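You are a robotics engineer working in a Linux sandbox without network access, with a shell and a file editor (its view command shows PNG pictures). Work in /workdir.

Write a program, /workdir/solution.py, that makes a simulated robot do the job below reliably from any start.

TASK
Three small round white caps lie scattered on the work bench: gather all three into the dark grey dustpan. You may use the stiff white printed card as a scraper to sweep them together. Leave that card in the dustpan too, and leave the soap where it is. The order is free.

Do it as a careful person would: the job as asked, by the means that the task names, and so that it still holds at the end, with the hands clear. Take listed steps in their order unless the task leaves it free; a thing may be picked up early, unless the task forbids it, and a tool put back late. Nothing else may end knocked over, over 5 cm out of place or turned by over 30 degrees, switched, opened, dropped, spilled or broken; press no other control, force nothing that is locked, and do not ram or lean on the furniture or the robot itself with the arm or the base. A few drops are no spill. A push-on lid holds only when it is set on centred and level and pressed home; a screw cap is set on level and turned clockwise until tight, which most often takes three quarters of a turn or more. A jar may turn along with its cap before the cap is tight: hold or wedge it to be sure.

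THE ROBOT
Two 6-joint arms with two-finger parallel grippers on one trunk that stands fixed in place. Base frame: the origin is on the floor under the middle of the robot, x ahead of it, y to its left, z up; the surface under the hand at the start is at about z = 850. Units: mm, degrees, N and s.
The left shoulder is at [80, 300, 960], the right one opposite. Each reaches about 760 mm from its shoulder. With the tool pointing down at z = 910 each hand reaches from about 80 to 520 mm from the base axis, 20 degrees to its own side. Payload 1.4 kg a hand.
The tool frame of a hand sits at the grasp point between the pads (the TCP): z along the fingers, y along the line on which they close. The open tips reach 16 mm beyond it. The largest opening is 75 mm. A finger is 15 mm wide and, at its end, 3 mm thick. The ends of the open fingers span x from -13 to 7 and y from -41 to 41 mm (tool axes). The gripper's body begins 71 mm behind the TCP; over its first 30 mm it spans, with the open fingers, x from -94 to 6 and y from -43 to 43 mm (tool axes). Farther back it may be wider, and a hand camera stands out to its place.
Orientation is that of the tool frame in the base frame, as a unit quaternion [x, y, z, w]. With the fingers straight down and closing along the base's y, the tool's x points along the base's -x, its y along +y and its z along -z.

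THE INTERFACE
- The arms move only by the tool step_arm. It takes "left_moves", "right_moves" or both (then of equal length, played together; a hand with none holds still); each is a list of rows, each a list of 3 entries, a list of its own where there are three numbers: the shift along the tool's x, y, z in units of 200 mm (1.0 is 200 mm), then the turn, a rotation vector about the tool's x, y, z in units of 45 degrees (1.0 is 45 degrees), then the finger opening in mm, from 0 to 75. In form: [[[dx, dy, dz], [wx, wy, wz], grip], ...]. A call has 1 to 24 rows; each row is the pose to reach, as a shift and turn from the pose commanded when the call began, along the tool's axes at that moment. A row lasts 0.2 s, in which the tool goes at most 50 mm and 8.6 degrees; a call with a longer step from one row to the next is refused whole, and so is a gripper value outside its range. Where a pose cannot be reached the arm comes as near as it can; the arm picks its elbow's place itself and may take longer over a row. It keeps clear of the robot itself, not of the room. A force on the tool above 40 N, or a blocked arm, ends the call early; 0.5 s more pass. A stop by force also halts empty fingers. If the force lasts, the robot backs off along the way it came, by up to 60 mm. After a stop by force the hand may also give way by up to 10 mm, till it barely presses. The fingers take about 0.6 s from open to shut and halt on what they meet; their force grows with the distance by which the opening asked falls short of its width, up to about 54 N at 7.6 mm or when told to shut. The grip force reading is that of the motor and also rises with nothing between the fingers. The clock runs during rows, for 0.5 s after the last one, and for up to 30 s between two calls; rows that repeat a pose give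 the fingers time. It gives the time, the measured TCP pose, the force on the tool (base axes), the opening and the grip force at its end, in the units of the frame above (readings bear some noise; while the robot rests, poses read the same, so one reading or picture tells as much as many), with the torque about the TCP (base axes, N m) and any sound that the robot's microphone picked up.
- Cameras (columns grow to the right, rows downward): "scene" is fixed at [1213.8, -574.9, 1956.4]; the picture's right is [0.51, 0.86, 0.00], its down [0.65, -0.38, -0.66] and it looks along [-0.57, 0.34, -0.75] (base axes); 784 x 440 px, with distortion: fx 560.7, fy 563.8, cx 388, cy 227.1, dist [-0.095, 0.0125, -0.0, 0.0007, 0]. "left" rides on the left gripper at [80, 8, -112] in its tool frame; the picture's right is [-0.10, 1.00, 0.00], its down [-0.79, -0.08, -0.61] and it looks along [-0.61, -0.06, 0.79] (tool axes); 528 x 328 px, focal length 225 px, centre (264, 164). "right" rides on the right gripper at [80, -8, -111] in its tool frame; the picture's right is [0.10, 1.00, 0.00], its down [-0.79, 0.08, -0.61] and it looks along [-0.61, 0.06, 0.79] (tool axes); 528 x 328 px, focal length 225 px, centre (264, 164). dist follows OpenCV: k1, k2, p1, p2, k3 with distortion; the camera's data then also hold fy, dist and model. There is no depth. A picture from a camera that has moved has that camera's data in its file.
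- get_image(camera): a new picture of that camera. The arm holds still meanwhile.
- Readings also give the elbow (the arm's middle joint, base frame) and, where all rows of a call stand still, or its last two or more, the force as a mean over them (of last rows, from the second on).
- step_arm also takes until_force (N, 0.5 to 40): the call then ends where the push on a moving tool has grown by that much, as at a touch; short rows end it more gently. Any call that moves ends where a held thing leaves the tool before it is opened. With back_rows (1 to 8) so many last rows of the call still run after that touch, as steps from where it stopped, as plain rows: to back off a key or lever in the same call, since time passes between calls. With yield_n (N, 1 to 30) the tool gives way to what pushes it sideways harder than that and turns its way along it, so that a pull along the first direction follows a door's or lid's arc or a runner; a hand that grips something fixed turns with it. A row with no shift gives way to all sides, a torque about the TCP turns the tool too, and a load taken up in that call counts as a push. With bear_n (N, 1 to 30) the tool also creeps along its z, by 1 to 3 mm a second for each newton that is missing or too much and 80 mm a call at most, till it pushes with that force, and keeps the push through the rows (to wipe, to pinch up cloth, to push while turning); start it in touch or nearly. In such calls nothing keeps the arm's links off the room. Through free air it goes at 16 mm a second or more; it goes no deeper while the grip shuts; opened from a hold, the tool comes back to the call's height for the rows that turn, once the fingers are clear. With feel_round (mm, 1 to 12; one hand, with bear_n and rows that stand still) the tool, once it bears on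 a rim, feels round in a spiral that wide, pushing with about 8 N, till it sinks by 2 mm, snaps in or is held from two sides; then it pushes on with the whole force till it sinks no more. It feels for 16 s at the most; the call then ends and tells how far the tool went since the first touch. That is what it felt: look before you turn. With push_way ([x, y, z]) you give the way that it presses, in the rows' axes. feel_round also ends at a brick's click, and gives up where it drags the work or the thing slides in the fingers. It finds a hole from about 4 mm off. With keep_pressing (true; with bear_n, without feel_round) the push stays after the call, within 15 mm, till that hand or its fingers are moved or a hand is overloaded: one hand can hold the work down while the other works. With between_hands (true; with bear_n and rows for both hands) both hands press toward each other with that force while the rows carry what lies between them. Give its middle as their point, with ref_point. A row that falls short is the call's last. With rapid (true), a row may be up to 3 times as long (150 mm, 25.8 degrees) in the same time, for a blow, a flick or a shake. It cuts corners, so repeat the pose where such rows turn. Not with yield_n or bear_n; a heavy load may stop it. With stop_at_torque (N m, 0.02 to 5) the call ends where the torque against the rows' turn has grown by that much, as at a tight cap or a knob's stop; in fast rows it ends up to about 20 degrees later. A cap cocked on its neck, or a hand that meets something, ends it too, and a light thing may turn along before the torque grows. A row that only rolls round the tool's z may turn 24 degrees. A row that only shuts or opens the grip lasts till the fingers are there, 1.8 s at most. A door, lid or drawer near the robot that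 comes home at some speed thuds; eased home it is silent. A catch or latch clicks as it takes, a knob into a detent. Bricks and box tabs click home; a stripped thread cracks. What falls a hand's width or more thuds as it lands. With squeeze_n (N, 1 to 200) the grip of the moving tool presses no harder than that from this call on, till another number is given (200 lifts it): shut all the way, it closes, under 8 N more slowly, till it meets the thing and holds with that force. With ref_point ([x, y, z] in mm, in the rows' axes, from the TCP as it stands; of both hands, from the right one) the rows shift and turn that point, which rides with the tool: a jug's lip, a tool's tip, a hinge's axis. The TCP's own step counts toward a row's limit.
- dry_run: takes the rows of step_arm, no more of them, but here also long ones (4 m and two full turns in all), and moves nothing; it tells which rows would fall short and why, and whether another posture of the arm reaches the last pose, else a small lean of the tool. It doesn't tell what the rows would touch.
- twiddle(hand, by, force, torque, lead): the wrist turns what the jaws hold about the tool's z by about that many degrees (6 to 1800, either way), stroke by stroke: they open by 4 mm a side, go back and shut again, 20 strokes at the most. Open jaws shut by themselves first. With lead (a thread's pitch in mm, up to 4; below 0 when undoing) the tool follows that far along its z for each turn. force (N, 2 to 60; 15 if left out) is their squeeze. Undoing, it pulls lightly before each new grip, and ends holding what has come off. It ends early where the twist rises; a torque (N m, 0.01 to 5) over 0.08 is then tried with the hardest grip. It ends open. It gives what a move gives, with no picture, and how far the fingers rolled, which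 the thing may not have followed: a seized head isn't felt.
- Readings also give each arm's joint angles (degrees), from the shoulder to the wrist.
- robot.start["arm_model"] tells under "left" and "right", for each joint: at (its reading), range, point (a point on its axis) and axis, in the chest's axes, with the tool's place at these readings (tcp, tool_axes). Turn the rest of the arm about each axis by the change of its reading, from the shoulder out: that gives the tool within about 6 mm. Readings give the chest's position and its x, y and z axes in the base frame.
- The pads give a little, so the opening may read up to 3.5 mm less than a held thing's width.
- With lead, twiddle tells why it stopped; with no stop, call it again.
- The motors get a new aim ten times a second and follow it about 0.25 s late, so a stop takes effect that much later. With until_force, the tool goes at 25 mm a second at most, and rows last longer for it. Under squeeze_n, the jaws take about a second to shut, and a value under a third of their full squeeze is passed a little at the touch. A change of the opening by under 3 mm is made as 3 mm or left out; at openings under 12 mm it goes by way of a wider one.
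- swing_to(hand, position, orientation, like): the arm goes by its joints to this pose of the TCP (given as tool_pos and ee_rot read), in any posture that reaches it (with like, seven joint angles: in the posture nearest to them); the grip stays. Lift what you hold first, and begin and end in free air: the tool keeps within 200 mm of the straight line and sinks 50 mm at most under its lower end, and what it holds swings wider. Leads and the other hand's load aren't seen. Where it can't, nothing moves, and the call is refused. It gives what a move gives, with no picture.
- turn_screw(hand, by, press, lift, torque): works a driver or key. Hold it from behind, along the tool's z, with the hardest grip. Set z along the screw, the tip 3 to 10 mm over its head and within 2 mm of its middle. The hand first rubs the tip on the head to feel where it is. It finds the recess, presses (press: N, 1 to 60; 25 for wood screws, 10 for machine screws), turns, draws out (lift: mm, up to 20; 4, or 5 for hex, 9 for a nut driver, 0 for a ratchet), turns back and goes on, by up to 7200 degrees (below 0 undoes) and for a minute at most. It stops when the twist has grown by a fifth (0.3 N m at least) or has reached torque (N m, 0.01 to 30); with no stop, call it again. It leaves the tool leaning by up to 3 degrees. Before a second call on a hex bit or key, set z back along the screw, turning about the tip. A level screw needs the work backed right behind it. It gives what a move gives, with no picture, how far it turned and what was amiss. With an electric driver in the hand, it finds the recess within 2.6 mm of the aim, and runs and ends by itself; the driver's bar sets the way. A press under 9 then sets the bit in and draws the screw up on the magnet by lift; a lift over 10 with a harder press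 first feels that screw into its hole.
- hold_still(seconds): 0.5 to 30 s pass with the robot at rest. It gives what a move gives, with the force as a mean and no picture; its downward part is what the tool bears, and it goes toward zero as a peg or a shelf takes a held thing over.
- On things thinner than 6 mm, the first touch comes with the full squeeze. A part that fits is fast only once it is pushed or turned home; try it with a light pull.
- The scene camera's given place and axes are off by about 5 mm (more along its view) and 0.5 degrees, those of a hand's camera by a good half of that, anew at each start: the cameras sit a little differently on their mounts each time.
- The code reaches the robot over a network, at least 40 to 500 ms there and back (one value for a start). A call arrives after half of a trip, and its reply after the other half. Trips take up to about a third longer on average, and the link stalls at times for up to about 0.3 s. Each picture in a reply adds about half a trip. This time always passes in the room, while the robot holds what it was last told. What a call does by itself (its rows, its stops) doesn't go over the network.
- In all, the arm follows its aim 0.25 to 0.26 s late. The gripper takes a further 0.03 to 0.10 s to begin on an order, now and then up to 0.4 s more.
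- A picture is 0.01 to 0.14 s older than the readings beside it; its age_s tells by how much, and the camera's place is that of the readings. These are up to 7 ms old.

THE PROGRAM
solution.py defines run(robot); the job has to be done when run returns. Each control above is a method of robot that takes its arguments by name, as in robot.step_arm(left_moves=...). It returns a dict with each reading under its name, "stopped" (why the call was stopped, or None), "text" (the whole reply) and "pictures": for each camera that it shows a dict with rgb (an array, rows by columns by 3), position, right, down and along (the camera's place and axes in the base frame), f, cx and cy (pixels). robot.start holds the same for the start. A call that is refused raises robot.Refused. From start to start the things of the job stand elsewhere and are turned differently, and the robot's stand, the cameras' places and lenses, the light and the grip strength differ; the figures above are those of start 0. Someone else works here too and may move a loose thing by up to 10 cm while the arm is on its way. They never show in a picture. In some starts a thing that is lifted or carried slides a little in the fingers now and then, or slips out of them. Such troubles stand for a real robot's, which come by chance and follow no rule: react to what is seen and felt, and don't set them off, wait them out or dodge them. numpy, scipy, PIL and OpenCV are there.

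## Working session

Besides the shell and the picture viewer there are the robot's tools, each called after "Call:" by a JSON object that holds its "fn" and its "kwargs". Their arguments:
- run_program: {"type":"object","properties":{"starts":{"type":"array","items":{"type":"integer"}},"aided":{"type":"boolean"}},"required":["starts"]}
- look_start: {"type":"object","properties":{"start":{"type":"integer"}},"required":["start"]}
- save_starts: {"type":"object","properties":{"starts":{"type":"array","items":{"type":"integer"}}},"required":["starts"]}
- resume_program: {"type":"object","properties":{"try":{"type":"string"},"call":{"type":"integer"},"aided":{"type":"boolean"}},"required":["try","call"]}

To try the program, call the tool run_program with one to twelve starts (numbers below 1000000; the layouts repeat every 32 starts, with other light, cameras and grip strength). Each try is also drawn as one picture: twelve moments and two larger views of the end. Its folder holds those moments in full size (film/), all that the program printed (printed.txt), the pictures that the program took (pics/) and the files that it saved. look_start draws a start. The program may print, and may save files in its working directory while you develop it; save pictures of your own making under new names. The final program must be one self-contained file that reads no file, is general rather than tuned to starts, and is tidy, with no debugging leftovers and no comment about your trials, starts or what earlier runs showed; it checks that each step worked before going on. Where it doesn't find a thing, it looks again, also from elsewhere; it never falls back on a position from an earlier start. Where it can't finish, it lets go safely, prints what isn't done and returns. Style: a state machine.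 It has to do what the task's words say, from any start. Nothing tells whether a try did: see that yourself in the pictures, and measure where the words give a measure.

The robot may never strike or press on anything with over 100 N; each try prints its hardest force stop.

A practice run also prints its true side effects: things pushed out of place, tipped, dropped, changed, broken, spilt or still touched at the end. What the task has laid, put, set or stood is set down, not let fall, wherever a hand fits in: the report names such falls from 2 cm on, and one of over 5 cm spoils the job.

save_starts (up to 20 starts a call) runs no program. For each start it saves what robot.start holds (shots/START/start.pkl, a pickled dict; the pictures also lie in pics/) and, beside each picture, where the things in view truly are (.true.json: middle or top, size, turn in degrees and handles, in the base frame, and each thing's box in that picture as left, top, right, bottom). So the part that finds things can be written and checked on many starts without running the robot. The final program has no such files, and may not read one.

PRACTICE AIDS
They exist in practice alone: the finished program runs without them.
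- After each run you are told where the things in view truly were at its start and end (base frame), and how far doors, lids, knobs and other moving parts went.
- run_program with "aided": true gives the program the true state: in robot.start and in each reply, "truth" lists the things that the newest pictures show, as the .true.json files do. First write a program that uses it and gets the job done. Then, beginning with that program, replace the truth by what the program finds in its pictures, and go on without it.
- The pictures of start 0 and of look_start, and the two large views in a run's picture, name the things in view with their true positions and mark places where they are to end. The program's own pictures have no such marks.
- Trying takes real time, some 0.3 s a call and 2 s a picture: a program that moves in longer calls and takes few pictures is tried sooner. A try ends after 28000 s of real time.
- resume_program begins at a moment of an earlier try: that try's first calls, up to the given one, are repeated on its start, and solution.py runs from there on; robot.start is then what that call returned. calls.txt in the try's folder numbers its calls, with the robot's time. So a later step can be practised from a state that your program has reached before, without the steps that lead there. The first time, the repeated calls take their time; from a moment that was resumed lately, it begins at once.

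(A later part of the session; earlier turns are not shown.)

View /workdir/m0.png

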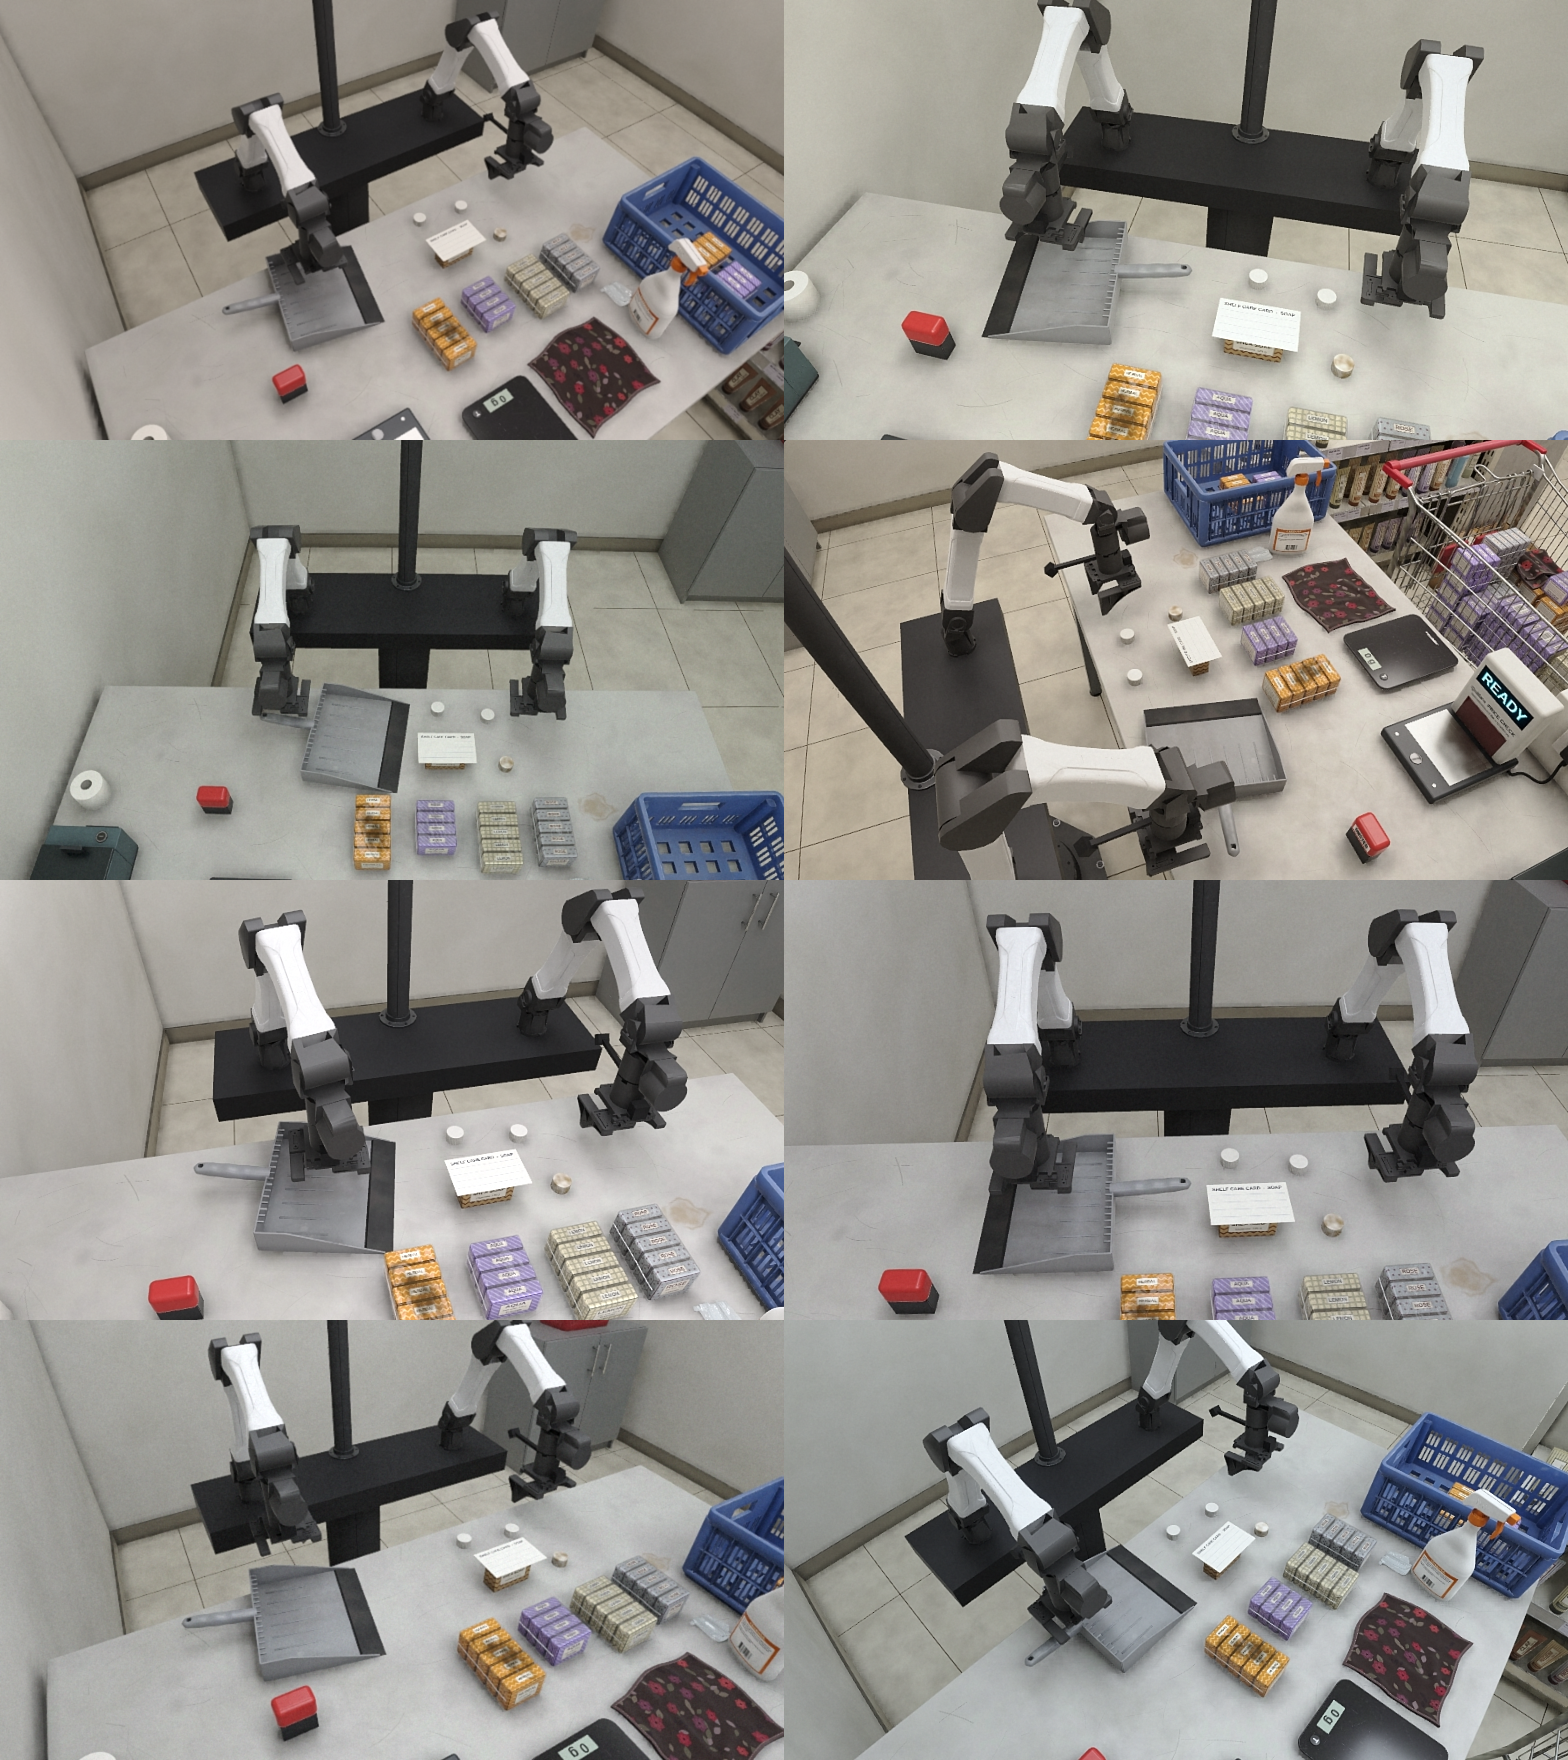

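View /workdir/m1.png

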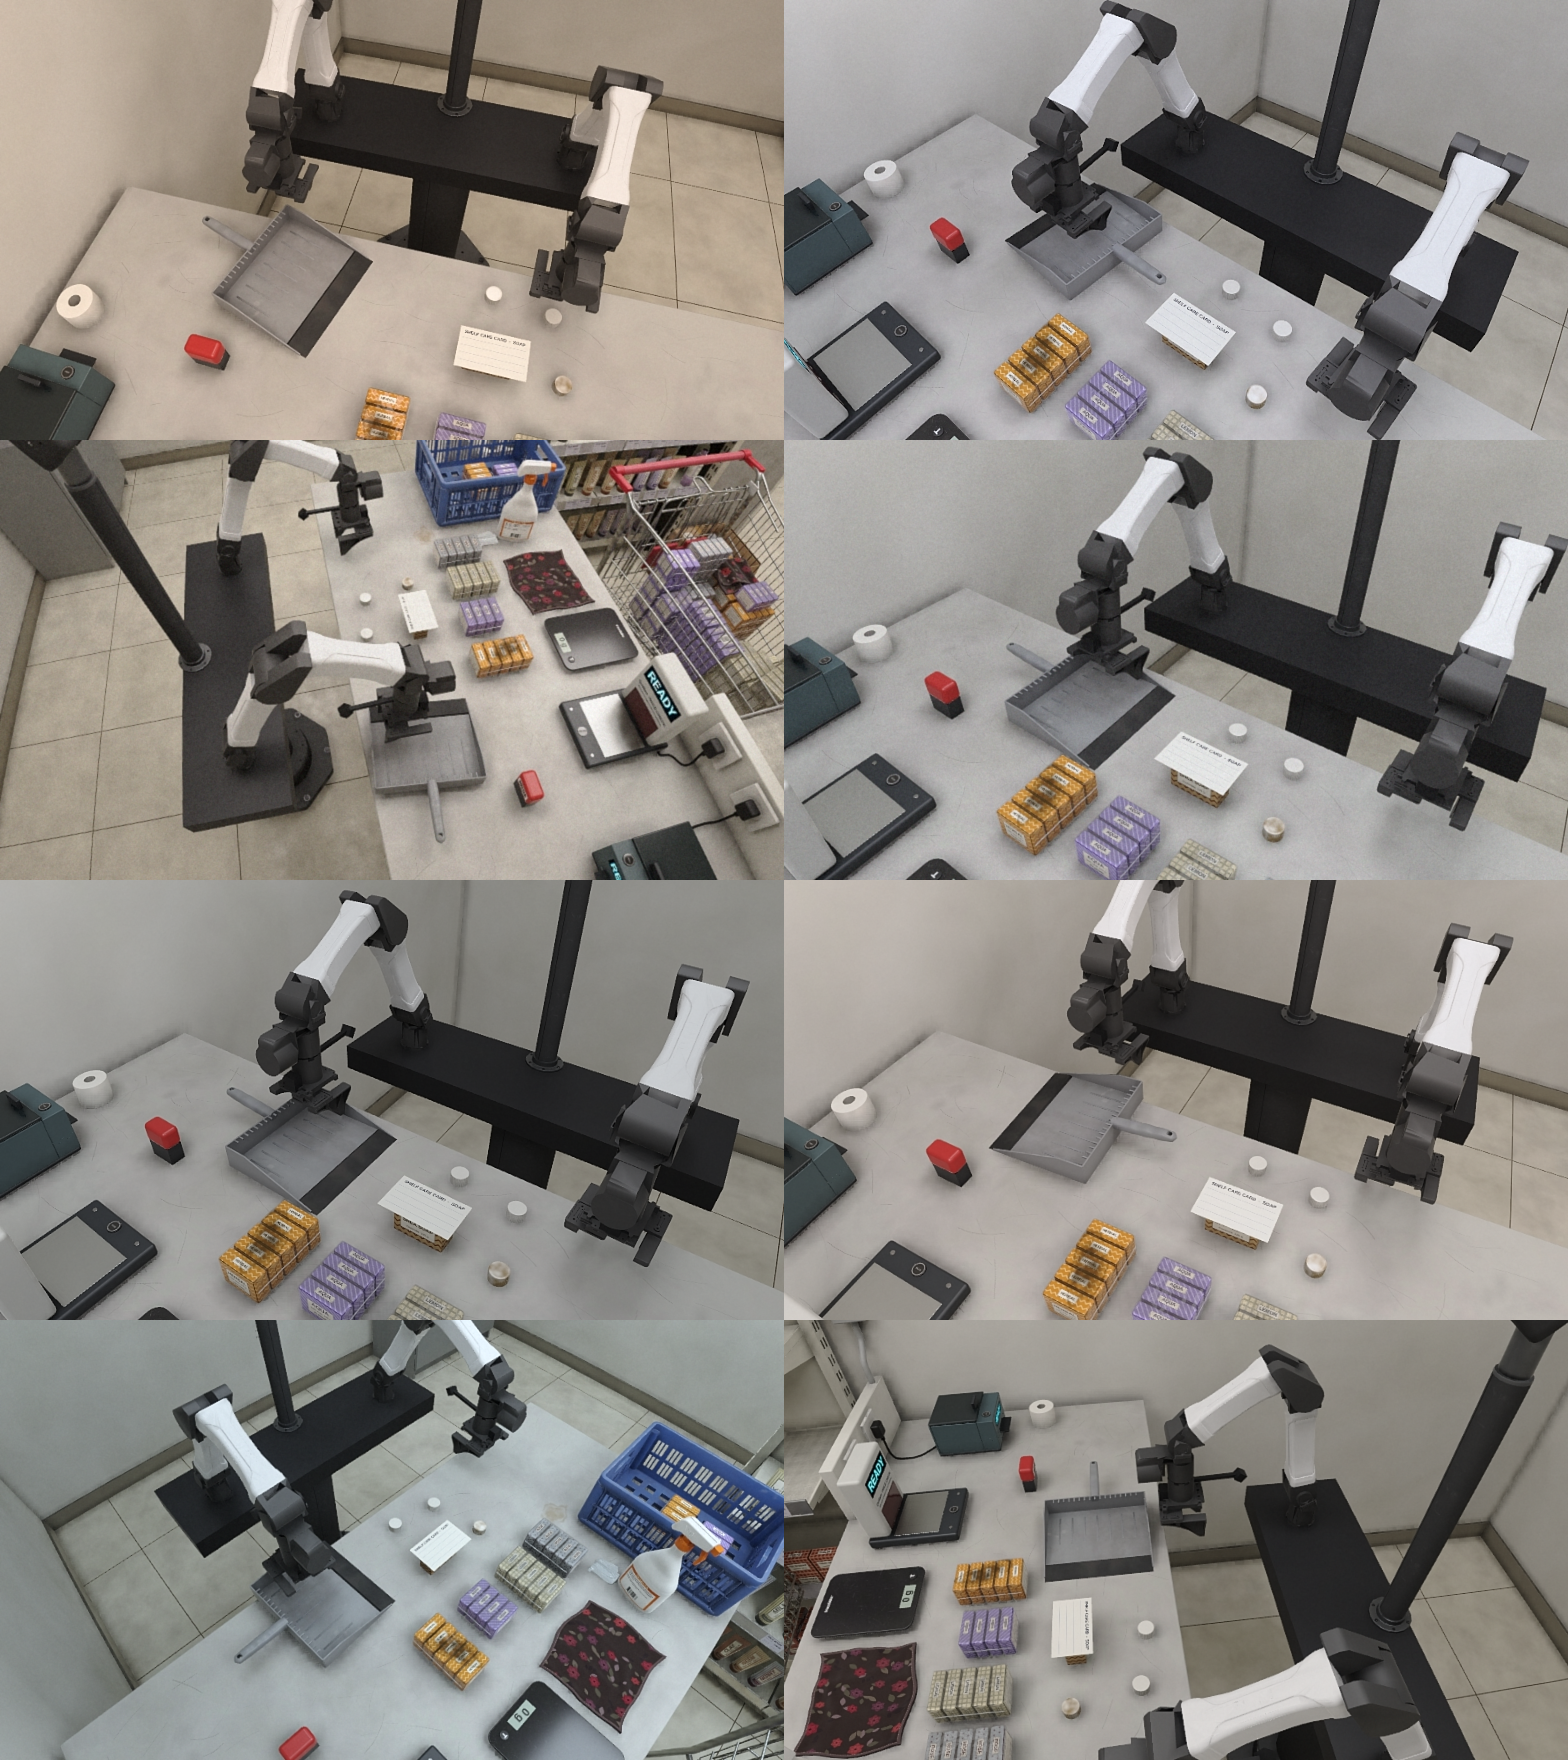

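Call:
{"fn": "save_starts", "kwargs": {"starts": [16,17,18,19,20,21,22,23,24,25,26,27,28,29,30,31]}}

```text
shots/16: start.pkl, pics/000_scene.true.json, pics/000_right.true.json, pics/000_left.true.json
shots/17: start.pkl, pics/000_scene.true.json, pics/000_right.true.json, pics/000_left.true.json
shots/18: start.pkl, pics/000_scene.true.json, pics/000_right.true.json, pics/000_left.true.json
start 19: the simulator could not run this start; take another
shots/20: start.pkl, pics/000_scene.true.json, pics/000_right.true.json, pics/000_left.true.json
shots/21: start.pkl, pics/000_scene.true.json, pics/000_right.true.json, pics/000_left.true.json
shots/22: start.pkl, pics/000_scene.true.json, pics/000_right.true.json, pics/000_left.true.json
shots/23: start.pkl, pics/000_scene.true.json, pics/000_right.true.json, pics/000_left.true.json
shots/24: start.pkl, pics/000_scene.true.json, pics/000_right.true.json, pics/000_left.true.json
shots/25: start.pkl, pics/000_scene.true.json, pics/000_right.true.json, pics/000_left.true.json
shots/26: start.pkl, pics/000_scene.true.json, pics/000_right.true.json, pics/000_left.true.json
shots/27: start.pkl, pics/000_scene.true.json, pics/000_right.true.json, pics/000_left.true.json
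shots/28: start.pkl, pics/000_scene.true.json, pics/000_right.true.json, pics/000_left.true.json
shots/29: start.pkl, pics/000_scene.true.json, pics/000_right.true.json, pics/000_left.true.json
shots/30: start.pkl, pics/000_scene.true.json, pics/000_right.true.json, pics/000_left.true.json
shots/31: start.pkl, pics/000_scene.true.json, pics/000_right.true.json, pics/000_left.true.json
```

```bash
cd /workdir; python3 -c "
import json,pickle
for s in range(32):
    t={o['name']:o for o in json.load(open(f'shots/{s}/pics/000_scene.true.json'))['things']}
    c=json.load(open(f'shots/{s}/pics/000_scene.json'))
    d=pickle.load(open(f'shots/{s}/start.pkl','rb'))
    g=lambda n:[int(v) for v in t[n]['centre'][:2]] if n in t else None
    print(s,'cam',[int(v) for v in c['position']],'R',[int(v) for v in d['right_tool_pos']],'L',[int(v) for v in d['left_tool_pos']],'pan',g('dustpan'),t['dustpan']['yaw'],'card',g('shelf care card'),t['shelf care card']['yaw'],g('lime shampoo cap'),g('musk shampoo cap'),g('gummy bottle cap'))
"; python3 -m pip list 2>/dev/null; python3 -c "import cv2,scipy,numpy;print(cv2.__version__,scipy.__version__,numpy.__version__)"; free -g
```

```text
0 cam [1213, -574, 1956] R [398, -298, 884] L [398, 300, 894] pan [474, -362] 80.0 card [550, 30] 90.0 [410, 20] [430, 140] [560, 170]
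1 cam [1087, 71, 1602] R [397, -299, 884] L [399, 301, 886] pan [482, -209] -80.0 card [550, 80] 90.0 [410, 70] [430, 190] [560, 220]
2 cam [1183, -47, 1994] R [396, -299, 884] L [396, 299, 885] pan [486, -182] 82.0 card [550, 80] 90.0 [410, 70] [430, 190] [560, 220]
3 cam [246, -602, 1734] R [306, -299, 884] L [394, 299, 890] pan [481, -204] 77.0 card [550, 80] 90.0 [410, 70] [430, 190] [560, 220]
4 cam [1057, -256, 1618] R [387, -221, 884] L [396, 300, 884] pan [424, -285] 77.0 card [500, 30] 90.0 [360, 20] [380, 140] [510, 170]
5 cam [1027, -118, 1613] R [396, -302, 883] L [396, 302, 884] pan [449, -227] -90.0 card [500, 30] 90.0 [360, 20] [380, 140] [510, 170]
6 cam [1162, -495, 1549] R [307, -298, 884] L [397, 299, 885] pan [503, -374] 78.0 card [600, 80] 90.0 [460, 70] [480, 190] [610, 220]
7 cam [884, -502, 1647] R [397, -301, 886] L [393, 299, 893] pan [454, -257] 89.0 card [550, 30] 90.0 [410, 20] [430, 140] [560, 170]
8 cam [964, 69, 1816] R [305, -302, 884] L [396, 297, 884] pan [508, -281] 73.0 card [600, 180] 90.0 [460, 170] [480, 290] [610, 320]
9 cam [893, 309, 1649] R [397, -302, 884] L [397, 299, 885] pan [431, -234] -95.0 card [500, 30] 90.0 [360, 20] [380, 140] [510, 170]
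10 cam [308, -706, 1843] R [397, -300, 884] L [393, 299, 888] pan [473, -417] 83.0 card [550, -20] 90.0 [410, -30] [430, 90] [560, 120]
11 cam [1069, 296, 1559] R [397, -300, 885] L [393, 299, 891] pan [500, -358] 90.0 card [550, -20] 90.0 [410, -30] [430, 90] [560, 120]
12 cam [1059, 314, 1538] R [398, -297, 885] L [398, 299, 887] pan [500, -308] 90.0 card [550, 30] 90.0 [410, 20] [430, 140] [560, 170]
13 cam [1075, 202, 1597] R [306, -297, 884] L [396, 299, 888] pan [508, -245] -87.0 card [600, 80] 90.0 [460, 70] [480, 190] [610, 220]
14 cam [922, -496, 1739] R [399, -298, 885] L [398, 302, 886] pan [499, -350] 93.0 card [600, -20] 90.0 [460, -30] [480, 90] [610, 120]
15 cam [480, 538, 1731] R [307, -302, 884] L [399, 303, 885] pan [550, -358] 90.0 card [600, -20] 90.0 [460, -30] [480, 90] [610, 120]
16 cam [684, 432, 1750] R [397, -301, 885] L [397, 298, 886] pan [479, -317] 84.0 card [550, 30] 90.0 [410, 20] [430, 140] [560, 170]
17 cam [920, 906, 1697] R [306, -299, 884] L [397, 302, 884] pan [550, -367] 95.0 card [600, -20] 90.0 [460, -30] [480, 90] [610, 120]
18 cam [951, 31, 1781] R [305, -300, 884] L [397, 297, 885] pan [476, -279] 105.0 card [550, 30] 90.0 [410, 20] [430, 140] [560, 170]
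4.12.0 1.16.1 2.3.5
               total        used        free      shared  buff/cache   available
Mem:               3           0           3           0           0           3
Swap:              0           0           0Traceback (most recent call last):
  File "<string>", line 4, in <module>
    t={o['name']:o for o in json.load(open(f'shots/{s}/pics/000_scene.true.json'))['things']}
                                      ~~~~^^^^^^^^^^^^^^^^^^^^^^^^^^^^^^^^^^^^^^^
FileNotFoundError: [Errno 2] No such file or directory: 'shots/19/pics/000_scene.true.json'
```

```bash
cd /workdir; python3 -c "
import json,pickle
for s in range(20,32):
    t={o['name']:o for o in json.load(open(f'shots/{s}/pics/000_scene.true.json'))['things']}
    c=json.load(open(f'shots/{s}/pics/000_scene.json'))
    d=pickle.load(open(f'shots/{s}/start.pkl','rb'))
    g=lambda n:[int(v) for v in t[n]['centre'][:2]] if n in t else None
    print(s,'cam',[int(v) for v in c['position']],'R',[int(v) for v in d['right_tool_pos']],'L',[int(v) for v in d['left_tool_pos']],'pan',g('dustpan'),t['dustpan']['yaw'],'card',g('shelf care card'),t['shelf care card']['yaw'],g('lime shampoo cap'),g('musk shampoo cap'),g('gummy bottle cap'))
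"
python3 -c "
from PIL import Image
L=[16,17,18,20,21,22,23,24,25,26,27,28,29,30,31]
W=Image.new('RGB',(588*3,330*5))
for i,s in enumerate(L):
    W.paste(Image.open(f'shots/{s}/pics/000_scene.png').resize((588,330),Image.LANCZOS),(588*(i%3),330*(i//3)))
W.save('m0.png')
W=Image.new('RGB',(528*3,328*4))
for i,s in enumerate([0,2,5,8,9,13]):
    W.paste(Image.open(f'shots/{s}/pics/000_left.png'),(528*(i%3),328*(i//3)))
    W.paste(Image.open(f'shots/{s}/pics/000_right.png'),(528*(i%3),328*(2+i//3)))
W.save('m1.png')
"
```

```text
20 cam [1194, -291, 1542] R [306, -302, 884] L [398, 300, 885] pan [550, -308] 90.0 card [600, 30] 90.0 [460, 20] [480, 140] [610, 170]
21 cam [765, -615, 1635] R [388, -221, 885] L [398, 299, 886] pan [405, -298] 90.0 card [500, 80] 90.0 [360, 70] [380, 190] [510, 220]
22 cam [815, -767, 1618] R [397, -300, 883] L [396, 299, 884] pan [489, -374] 85.0 card [600, -20] 90.0 [460, -30] [480, 90] [610, 120]
23 cam [810, 359, 1728] R [402, -299, 888] L [398, 301, 889] pan [502, -260] 87.0 card [550, 80] 90.0 [410, 70] [430, 190] [560, 220]
24 cam [920, 349, 1614] R [396, -300, 884] L [397, 299, 885] pan [422, -235] -75.0 card [500, 80] 90.0 [360, 70] [380, 190] [510, 220]
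25 cam [183, 438, 1760] R [303, -302, 884] L [394, 299, 887] pan [550, -308] 90.0 card [600, 30] 90.0 [460, 20] [480, 140] [610, 170]
26 cam [1046, -162, 1662] R [397, -300, 885] L [396, 302, 886] pan [500, -258] 90.0 card [550, 80] 90.0 [410, 70] [430, 190] [560, 220]
27 cam [1042, 300, 1627] R [306, -297, 884] L [398, 300, 885] pan [521, -264] 78.0 card [600, 30] 90.0 [460, 20] [480, 140] [610, 170]
28 cam [231, 423, 1810] R [395, -300, 886] L [397, 301, 886] pan [498, -349] 85.0 card [550, 30] 90.0 [410, 20] [430, 140] [560, 170]
29 cam [193, -664, 1677] R [306, -301, 884] L [396, 299, 885] pan [517, -254] 85.0 card [600, 30] 90.0 [460, 20] [480, 140] [610, 170]
30 cam [836, -590, 1630] R [398, -298, 885] L [394, 299, 887] pan [500, -255] 90.0 card [550, 80] 90.0 [410, 70] [430, 190] [560, 220]
31 cam [1107, 29, 1710] R [307, -302, 884] L [396, 299, 884] pan [517, -321] 108.0 card [600, -20] 90.0 [460, -30] [480, 90] [610, 120]
```

View /workdir/m0.png

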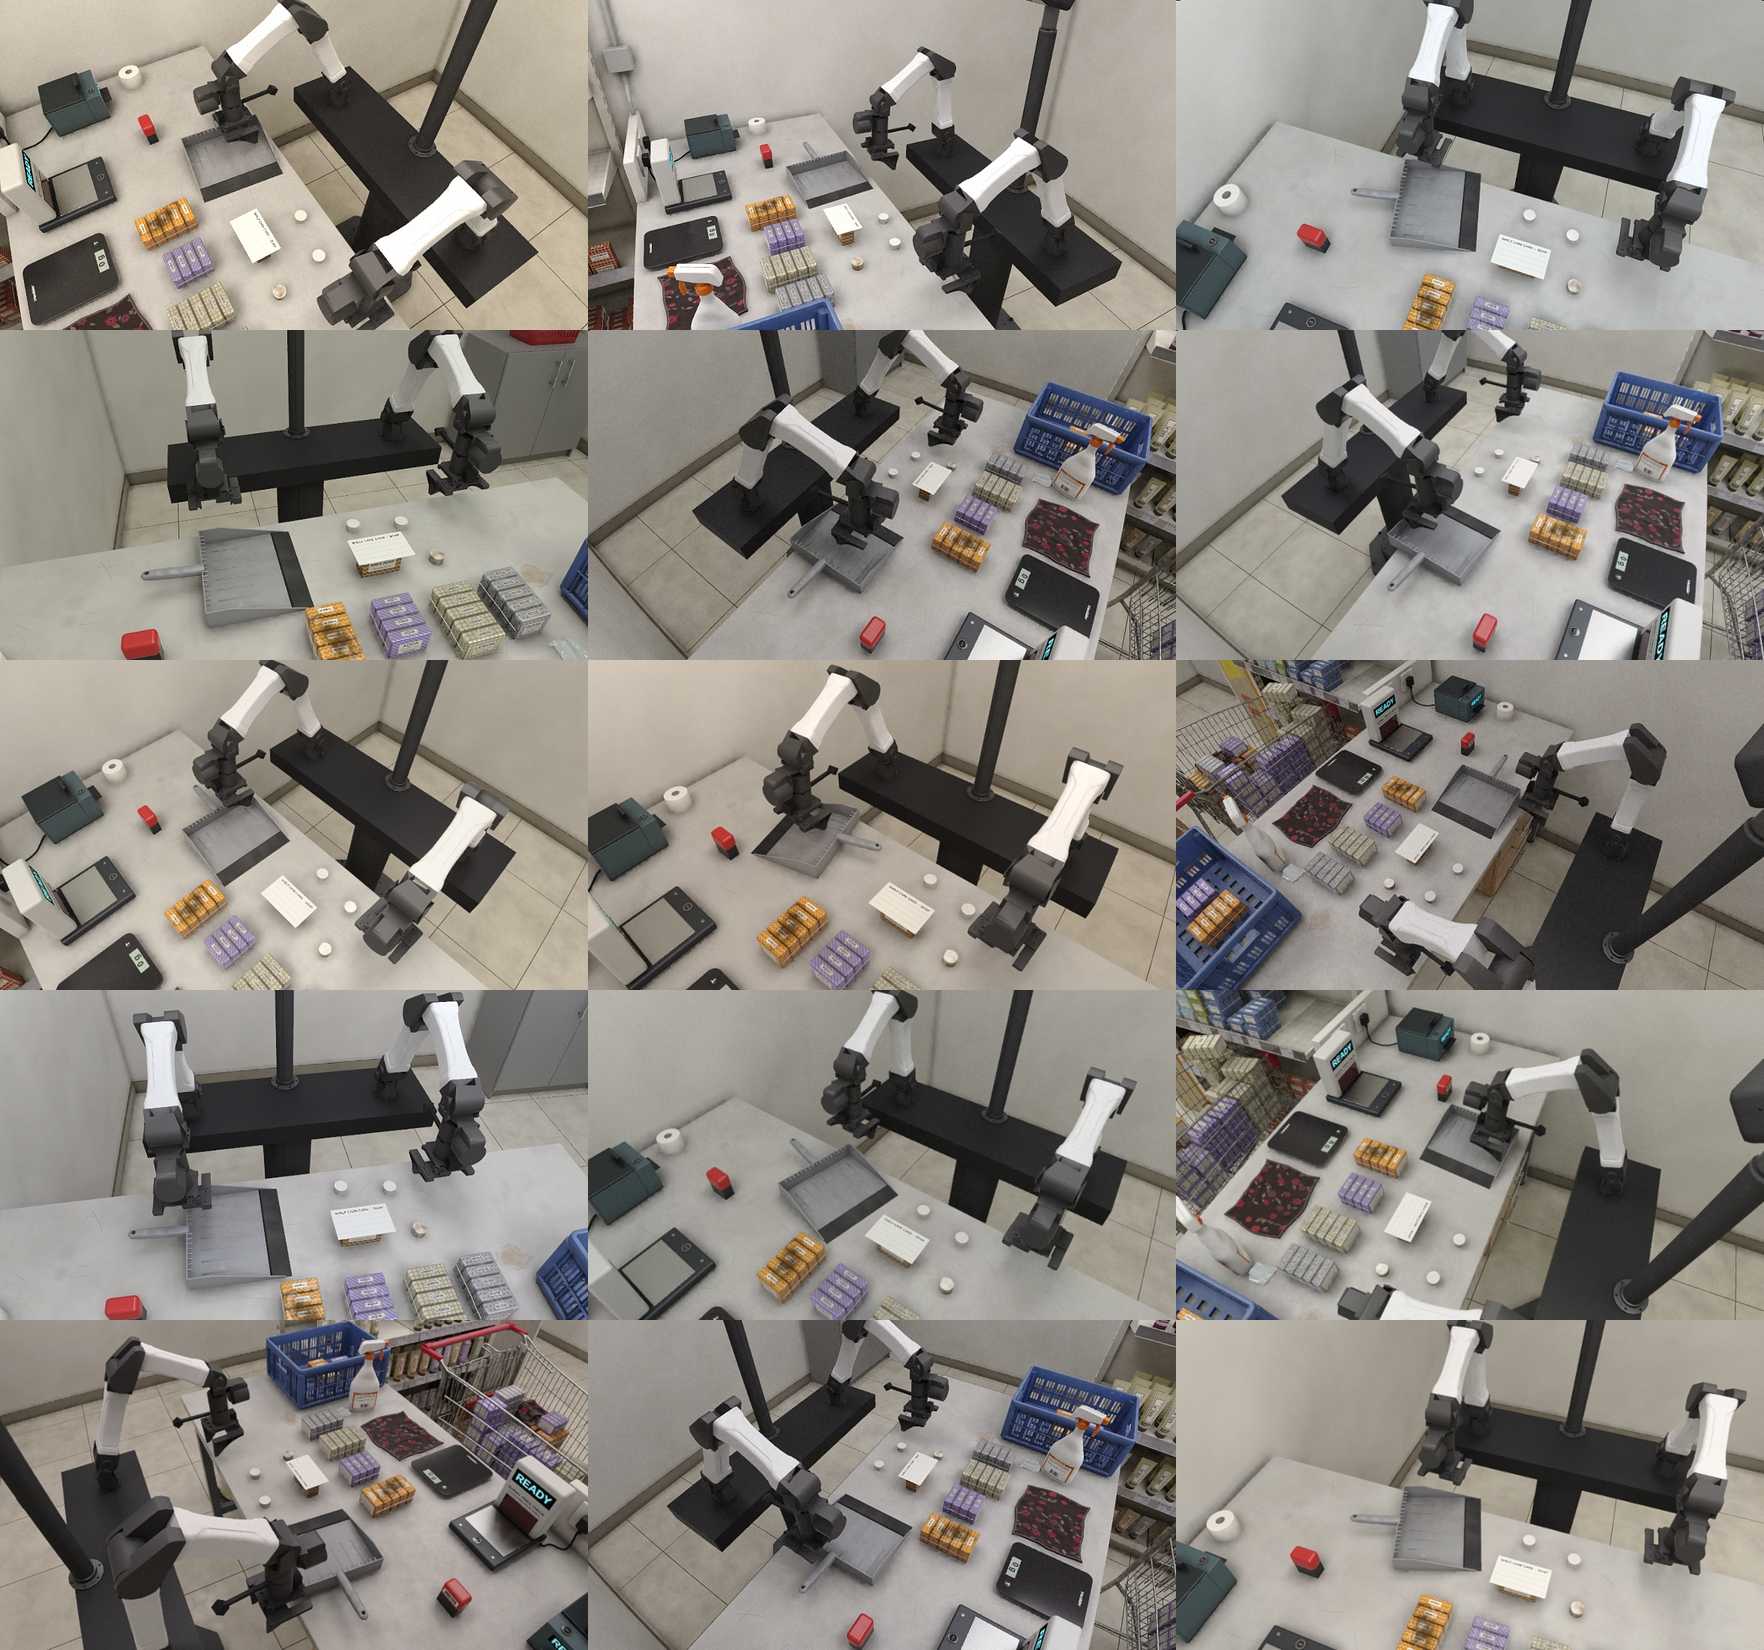

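View /workdir/m1.png

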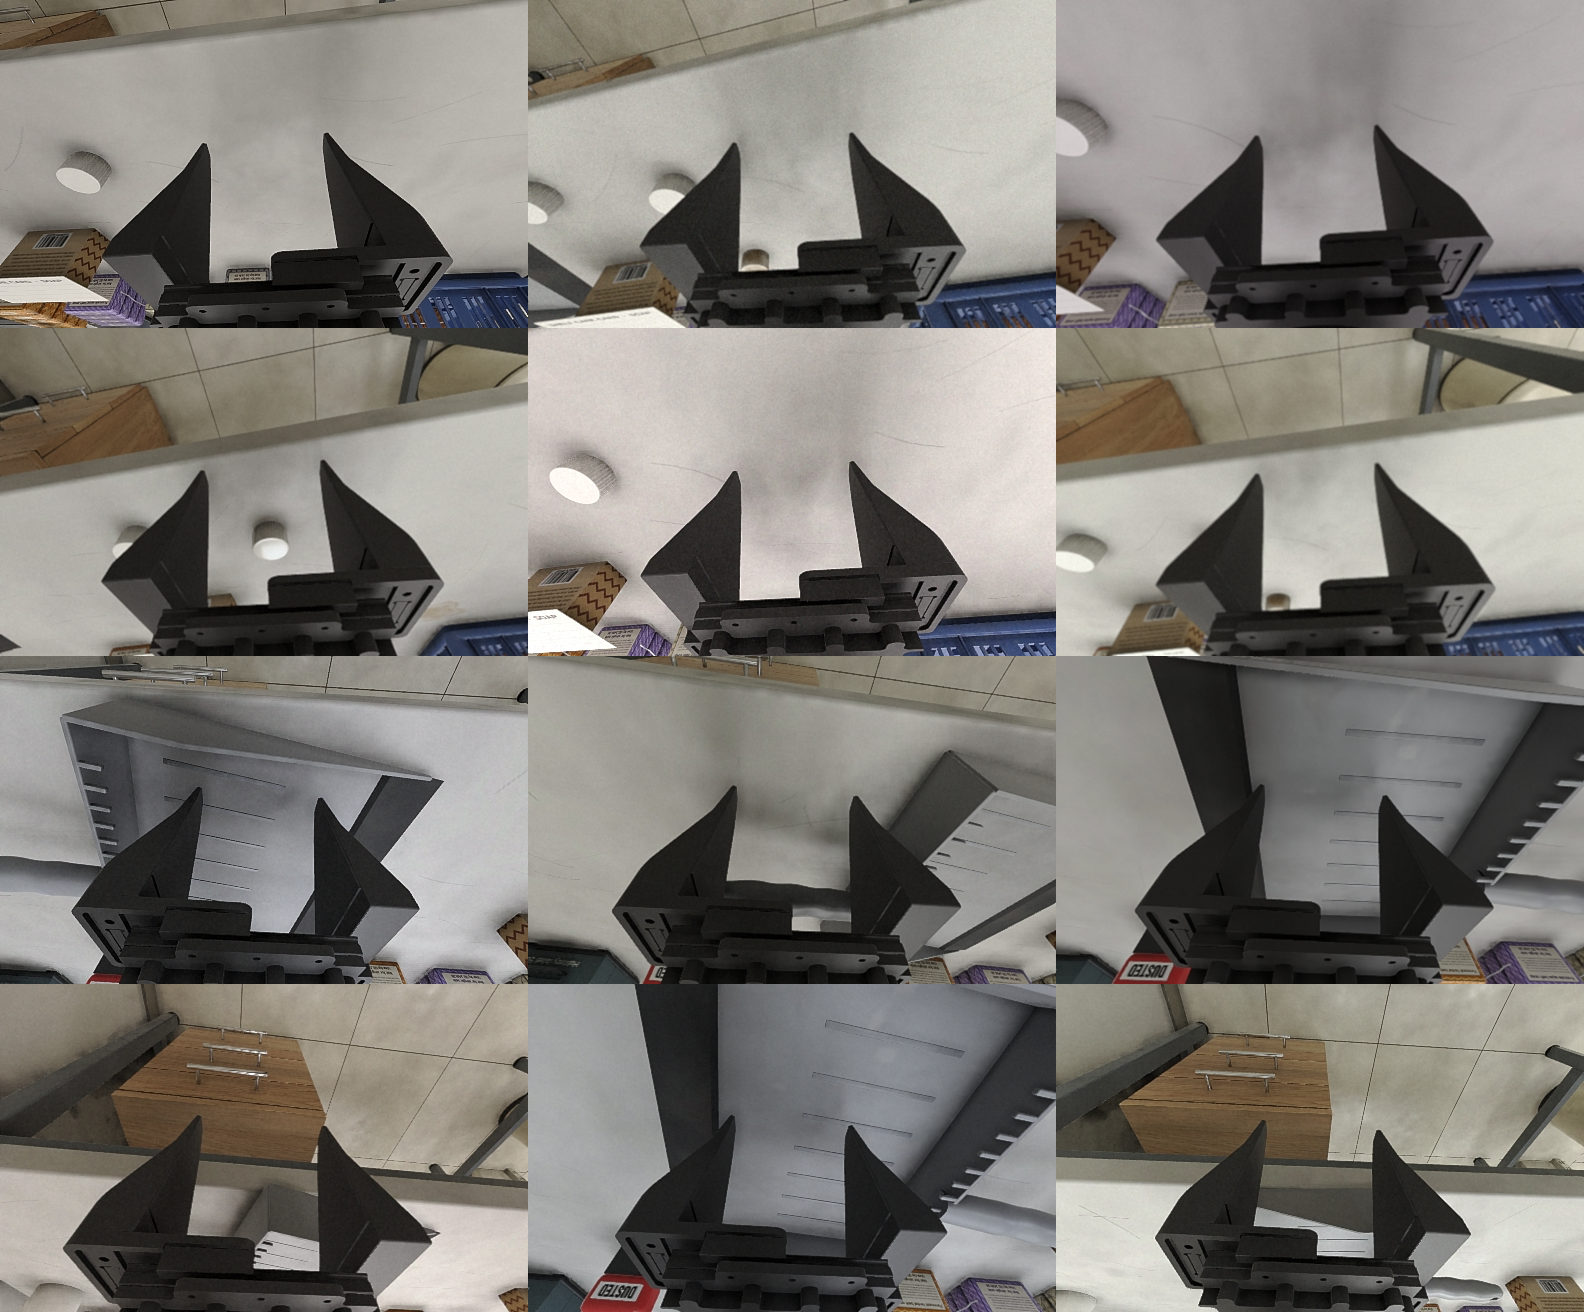

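```bash
mkdir -p /workdir/dev; cd /workdir/dev; cat > kin.py <<'E'
import numpy as np, pickle
from scipy.spatial.transform import Rotation as Rot
def rot(v): return Rot.from_rotvec(v).as_matrix()
class Kin:
    def __init__(s,start,side):
        m=start['arm_model'][side]; s.use=[i for i,r in enumerate(m['range']) if r[1]>r[0]]
        c=np.array(start['chest position']); 
        s.at=np.radians(m['at'])[s.use]; s.lim=np.radians(m['range'])[s.use]
        s.pt=np.array(m['point'])[s.use]+c; s.ax=np.array(m['axis'])[s.use]; s.ax/=np.linalg.norm(s.ax,axis=1)[:,None]
        s.tcp=np.array(m['tcp'])+c; u,_,vt=np.linalg.svd(np.array(m['tool_axes']).T); s.R0=u@vt
    def fk(s,q):
        R=np.eye(3);t=np.zeros(3);P=[];A=[]
        for p,a,d in zip(s.pt,s.ax,q-s.at):
            P.append(R@p+t);A.append(R@a);Q=rot(a*d);t=R@(p-Q@p)+t;R=R@Q
        return R@s.tcp+t,R@s.R0,np.array(P),np.array(A)
    def ik(s,p,R,q=None,it=60):
        q=s.at.copy() if q is None else q.copy()
        for _ in range(it):
            pp,RR,P,A=s.fk(q)
            e=np.r_[p-pp,200*Rot.from_matrix(R@RR.T).as_rotvec()]
            if np.linalg.norm(e)<.05:break
            J=np.vstack([np.cross(A,pp-P).T,200*A.T])
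            d=np.linalg.solve(J.T@J+100*np.eye(6),J.T@e); d*=min(1,.4/np.abs(d).max())
            q=np.clip(q+d,s.lim[:,0],s.lim[:,1])
        return q,np.linalg.norm(e)
def ori(az,tilt,roll=0):
    R0=np.array([[-1,0,0],[0,1,0],[0,0,-1.]])
    return rot([0,0,np.radians(az)])@rot([0,-np.radians(tilt),0])@R0@rot([0,0,np.radians(roll)])
if __name__=='__main__':
    st=pickle.load(open('../shots/0/start.pkl','rb'))
    k=Kin(st,'right')
    for z in (866,900,960,1020,1080):
      for tilt in (-15,0,15,25,35,45):
        ok=[r for r in range(150,800,10) if (lambda a:a[1]<1 and np.degrees(a[0][2])>25)(k.ik(np.array([60+r,-300,z]),ori(0,tilt)))]
        print(z,tilt,(ok[0],ok[-1]) if ok else None,end=' | ')
      print()
    for c in [(462,30),(512,-20),(512,80),(562,80),(562,180),(562,-20),(562,280)]:
      for roll in (90,-90):
        for az in (0,30):
          q,e=k.ik(np.array([*c,920]),ori(az,75,roll));print(c,roll,az,np.degrees(q).round(),round(e,1))
E
python3 kin.py
```

```text
866 -15 (150, 390) | 866 0 (150, 460) | 866 15 (150, 530) | 866 25 (150, 570) | 866 35 (150, 610) | 866 45 (150, 660) | 
900 -15 (150, 360) | 900 0 (150, 450) | 900 15 (150, 510) | 900 25 (150, 560) | 900 35 (150, 600) | 900 45 (150, 650) | 
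960 -15 (150, 280) | 960 0 (150, 400) | 960 15 (150, 490) | 960 25 (150, 530) | 960 35 (150, 580) | 960 45 (150, 630) | 
1020 -15 None | 1020 0 (150, 310) | 1020 15 (150, 440) | 1020 25 (150, 500) | 1020 35 (150, 550) | 1020 45 (150, 600) | 
1080 -15 None | 1080 0 None | 1080 15 (180, 350) | 1080 25 (150, 440) | 1080 35 (150, 500) | 1080 45 (150, 550) | 
(462, 30) 90 0 [ 50.  29. 126. -43. 138. 107.] 0.0
(462, 30) 90 30 [ 37.  28. 132. -55.  96.  92.] 0.0
(462, 30) -90 0 [ 57.  40. 105. -29. 144. -68.] 0.0
(462, 30) -90 30 [ 50.  31. 127. -52. 109. -85.] 0.0
(512, -20) 90 0 [ 39.  30. 126. -48. 127. 102.] 0.0
(512, -20) 90 30 [ 26.  30. 128. -53.  86.  89.] 0.0
(512, -20) -90 0 [ 48.  39. 109. -36. 136. -74.] 0.0
(512, -20) -90 30 [ 39.  31. 127. -53.  99. -88.] 0.0
(512, 80) 90 0 [ 49.  40. 106. -34. 137. 107.] 0.0
(512, 80) 90 30 [ 38.  38. 113. -46.  98.  92.] 0.0
(512, 80) -90 0 [ 55.  52.  81. -18. 143. -69.] 0.0
(512, 80) -90 30 [ 49.  41. 107. -42. 109. -85.] 0.0
(562, 80) 90 0 [ 45.  46.  95. -31. 133. 104.] 0.0
(562, 80) 90 30 [ 34.  44. 101. -40.  94.  91.] 0.0
(562, 80) -90 0 [ 51.  59.  69. -15. 139. -72.] 0.0
(562, 80) -90 30 [ 45.  47.  96. -37. 104. -86.] 0.0
(562, 180) 90 0 [ 52.  61.  64. -12. 140. 108.] 0.0
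(562, 180) 90 30 [ 43.  56.  78. -28. 103.  93.] 0.0
(562, 180) -90 0 [ 57.  92.   2.  20. 143. -70.] 22.5
(562, 180) -90 30 [ 52.  62.  66. -21. 111. -84.] 0.0
(562, -20) 90 0 [ 35.  36. 116. -44. 123. 100.] 0.0
(562, -20) 90 30 [ 23.  37. 115. -47.  83.  88.] 0.0
(562, -20) -90 0 [ 43.  45.  98. -33. 132. -76.] 0.0
(562, -20) -90 30 [ 35.  37. 116. -47.  95. -89.] 0.0
(562, 280) 90 0 [ 57.  81.  25.   8. 144. 111.] 33.1
(562, 280) 90 30 [ 50.  79.  31.  -4. 109.  95.] 0.0
(562, 280) -90 0 [ 61.  81.  28.   4. 144. -71.] 96.1
(562, 280) -90 30 [ 57.  82.  25.  -1. 116. -83.] 30.5
```

```bash
cd /workdir; cat > dev/lib0.py <<'E'
import numpy as np, pickle
from scipy.spatial.transform import Rotation as Rot
np.set_printoptions(precision=1,suppress=True,linewidth=160)
def rot(v): return Rot.from_rotvec(v).as_matrix()
def ori(az,tilt,roll=0):
    R0=np.array([[-1,0,0],[0,1,0],[0,0,-1.]])
    return rot([0,0,np.radians(az)])@rot([0,-np.radians(tilt),0])@R0@rot([0,0,np.radians(roll)])
LOG=[]
class Arm:
    def __init__(s,robot,side):
        s.r=robot;s.side=side;s.read(robot.start);s.cp=s.p.copy();s.cR=s.R.copy();s.g=75
    def read(s,d):
        s.d=d;s.p=np.array(d[s.side+'_tool_pos']);s.R=Rot.from_quat(d[s.side+'_ee_rot']).as_matrix()
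    def show(s,tag):
        d=s.d;LOG.append((tag,s.side,d,s.cp.copy(),s.cR.copy()))
        print(tag,s.side,'t',d['time_s'],'p',s.p,'err',s.p-s.cp,'rerr',np.degrees(Rot.from_matrix(s.R@s.cR.T).as_rotvec()),'F',d[s.side+'_ft_force'],'w',d[s.side+'_gripper_width'],d[s.side+'_gripper_force'],'stop',d['stopped'],'pics',list(d.get('pictures',{})))
    def go(s,p,R=None,g=None,v=30,w=6,hold=0,tag='',**kw):
        R=s.cR if R is None else R; p=np.array(p,float); s.g=s.g if g is None else g
        while True:
            dp=s.cR.T@(p-s.cp);dr=Rot.from_matrix(s.cR.T@R).as_rotvec()
            n=max(1,int(np.ceil(max(np.linalg.norm(dp)/v,np.degrees(np.linalg.norm(dr))/w))))
            m=min(n,24-hold)
            rows=[[list(dp*(i+1)/n/200),list(np.degrees(dr)*(i+1)/n/45),s.g] for i in range(m)]
            if m==n: rows+=[rows[-1]]*hold
            d=s.r.step_arm(**{s.side+'_moves':rows},**kw)
            s.cp=s.cp+s.cR@dp*m/n;s.cR=s.cR@rot(dr*m/n);s.read(d)
            if m==n or d['stopped']:break
        s.show(tag);return d
    def swing(s,p,R,tag=''):
        d=s.r.swing_to(hand=s.side,position=list(map(float,p)),orientation=list(Rot.from_matrix(R).as_quat()))
        s.cp=np.array(p,float);s.cR=R;s.read(d);s.show(tag);return d
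    def pic(s,tag='',cam=None):
        d=s.r.get_image(camera=cam or s.side);s.read(d);s.show(tag);return d
E
cat dev/lib0.py > solution.py; cat >> solution.py <<'E'
def run(robot):
    R=Arm(robot,'right');L=Arm(robot,'left')
    T={o['name']:o for o in robot.start['truth']} if isinstance(robot.start['truth'],list) else {o['name']:o for o in robot.start['truth']['things']}
    try:
        d=R.go(R.cp+[0,0,90],tag='up');print(d['text'])
        L.go(L.cp+[0,0,90],tag='up')
        R.swing([170,-480,1000],ori(-60,0),'park')
        d=L.swing([170,480,1000],ori(60,0),'park');print(d['text'])
        d=R.pic('scene','scene');print(d['text'][:1500])
        c=np.array(T['lime shampoo cap']['centre'])
        az=np.degrees(np.arctan2(c[1]+300,c[0]-60))
        O=ori(az,20)
        R.swing(c+[0,0,130]-O[:,2]*20,O,'over');R.pic('over')
        R.go(c-O[:,2]*80,tag='80');R.pic('80')
        R.go(c-O[:,2]*45,tag='45',v=15);R.pic('45')
        for i in range(3): R.go(R.cp+[0,3,0],tag='small',hold=2)
        for i in range(3): R.go(R.cp+[0,-3,0],tag='small',hold=2)
        R.go(c+[0,0,20],tag='20',v=10);R.pic('20')
        for i in range(7): R.go(R.cp+[0,0,-4],tag='down',hold=2)
        R.pic('down')
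        R.go(R.cp+[0,0,10],tag='up',hold=2)
        R.go(R.cp,g=0,tag='shut',squeeze_n=15);R.pic('shut')
        R.go(R.cp+[0,0,40],tag='lift');R.pic('lift')
        R.go(R.cp+[0,0,-50],tag='touch',v=5,until_force=5);print(R.d['text'])
        R.go(R.cp,g=75,tag='open')
    finally:
        pickle.dump(LOG,open('log.pkl','wb'))
E
```

```text
(no output)
```

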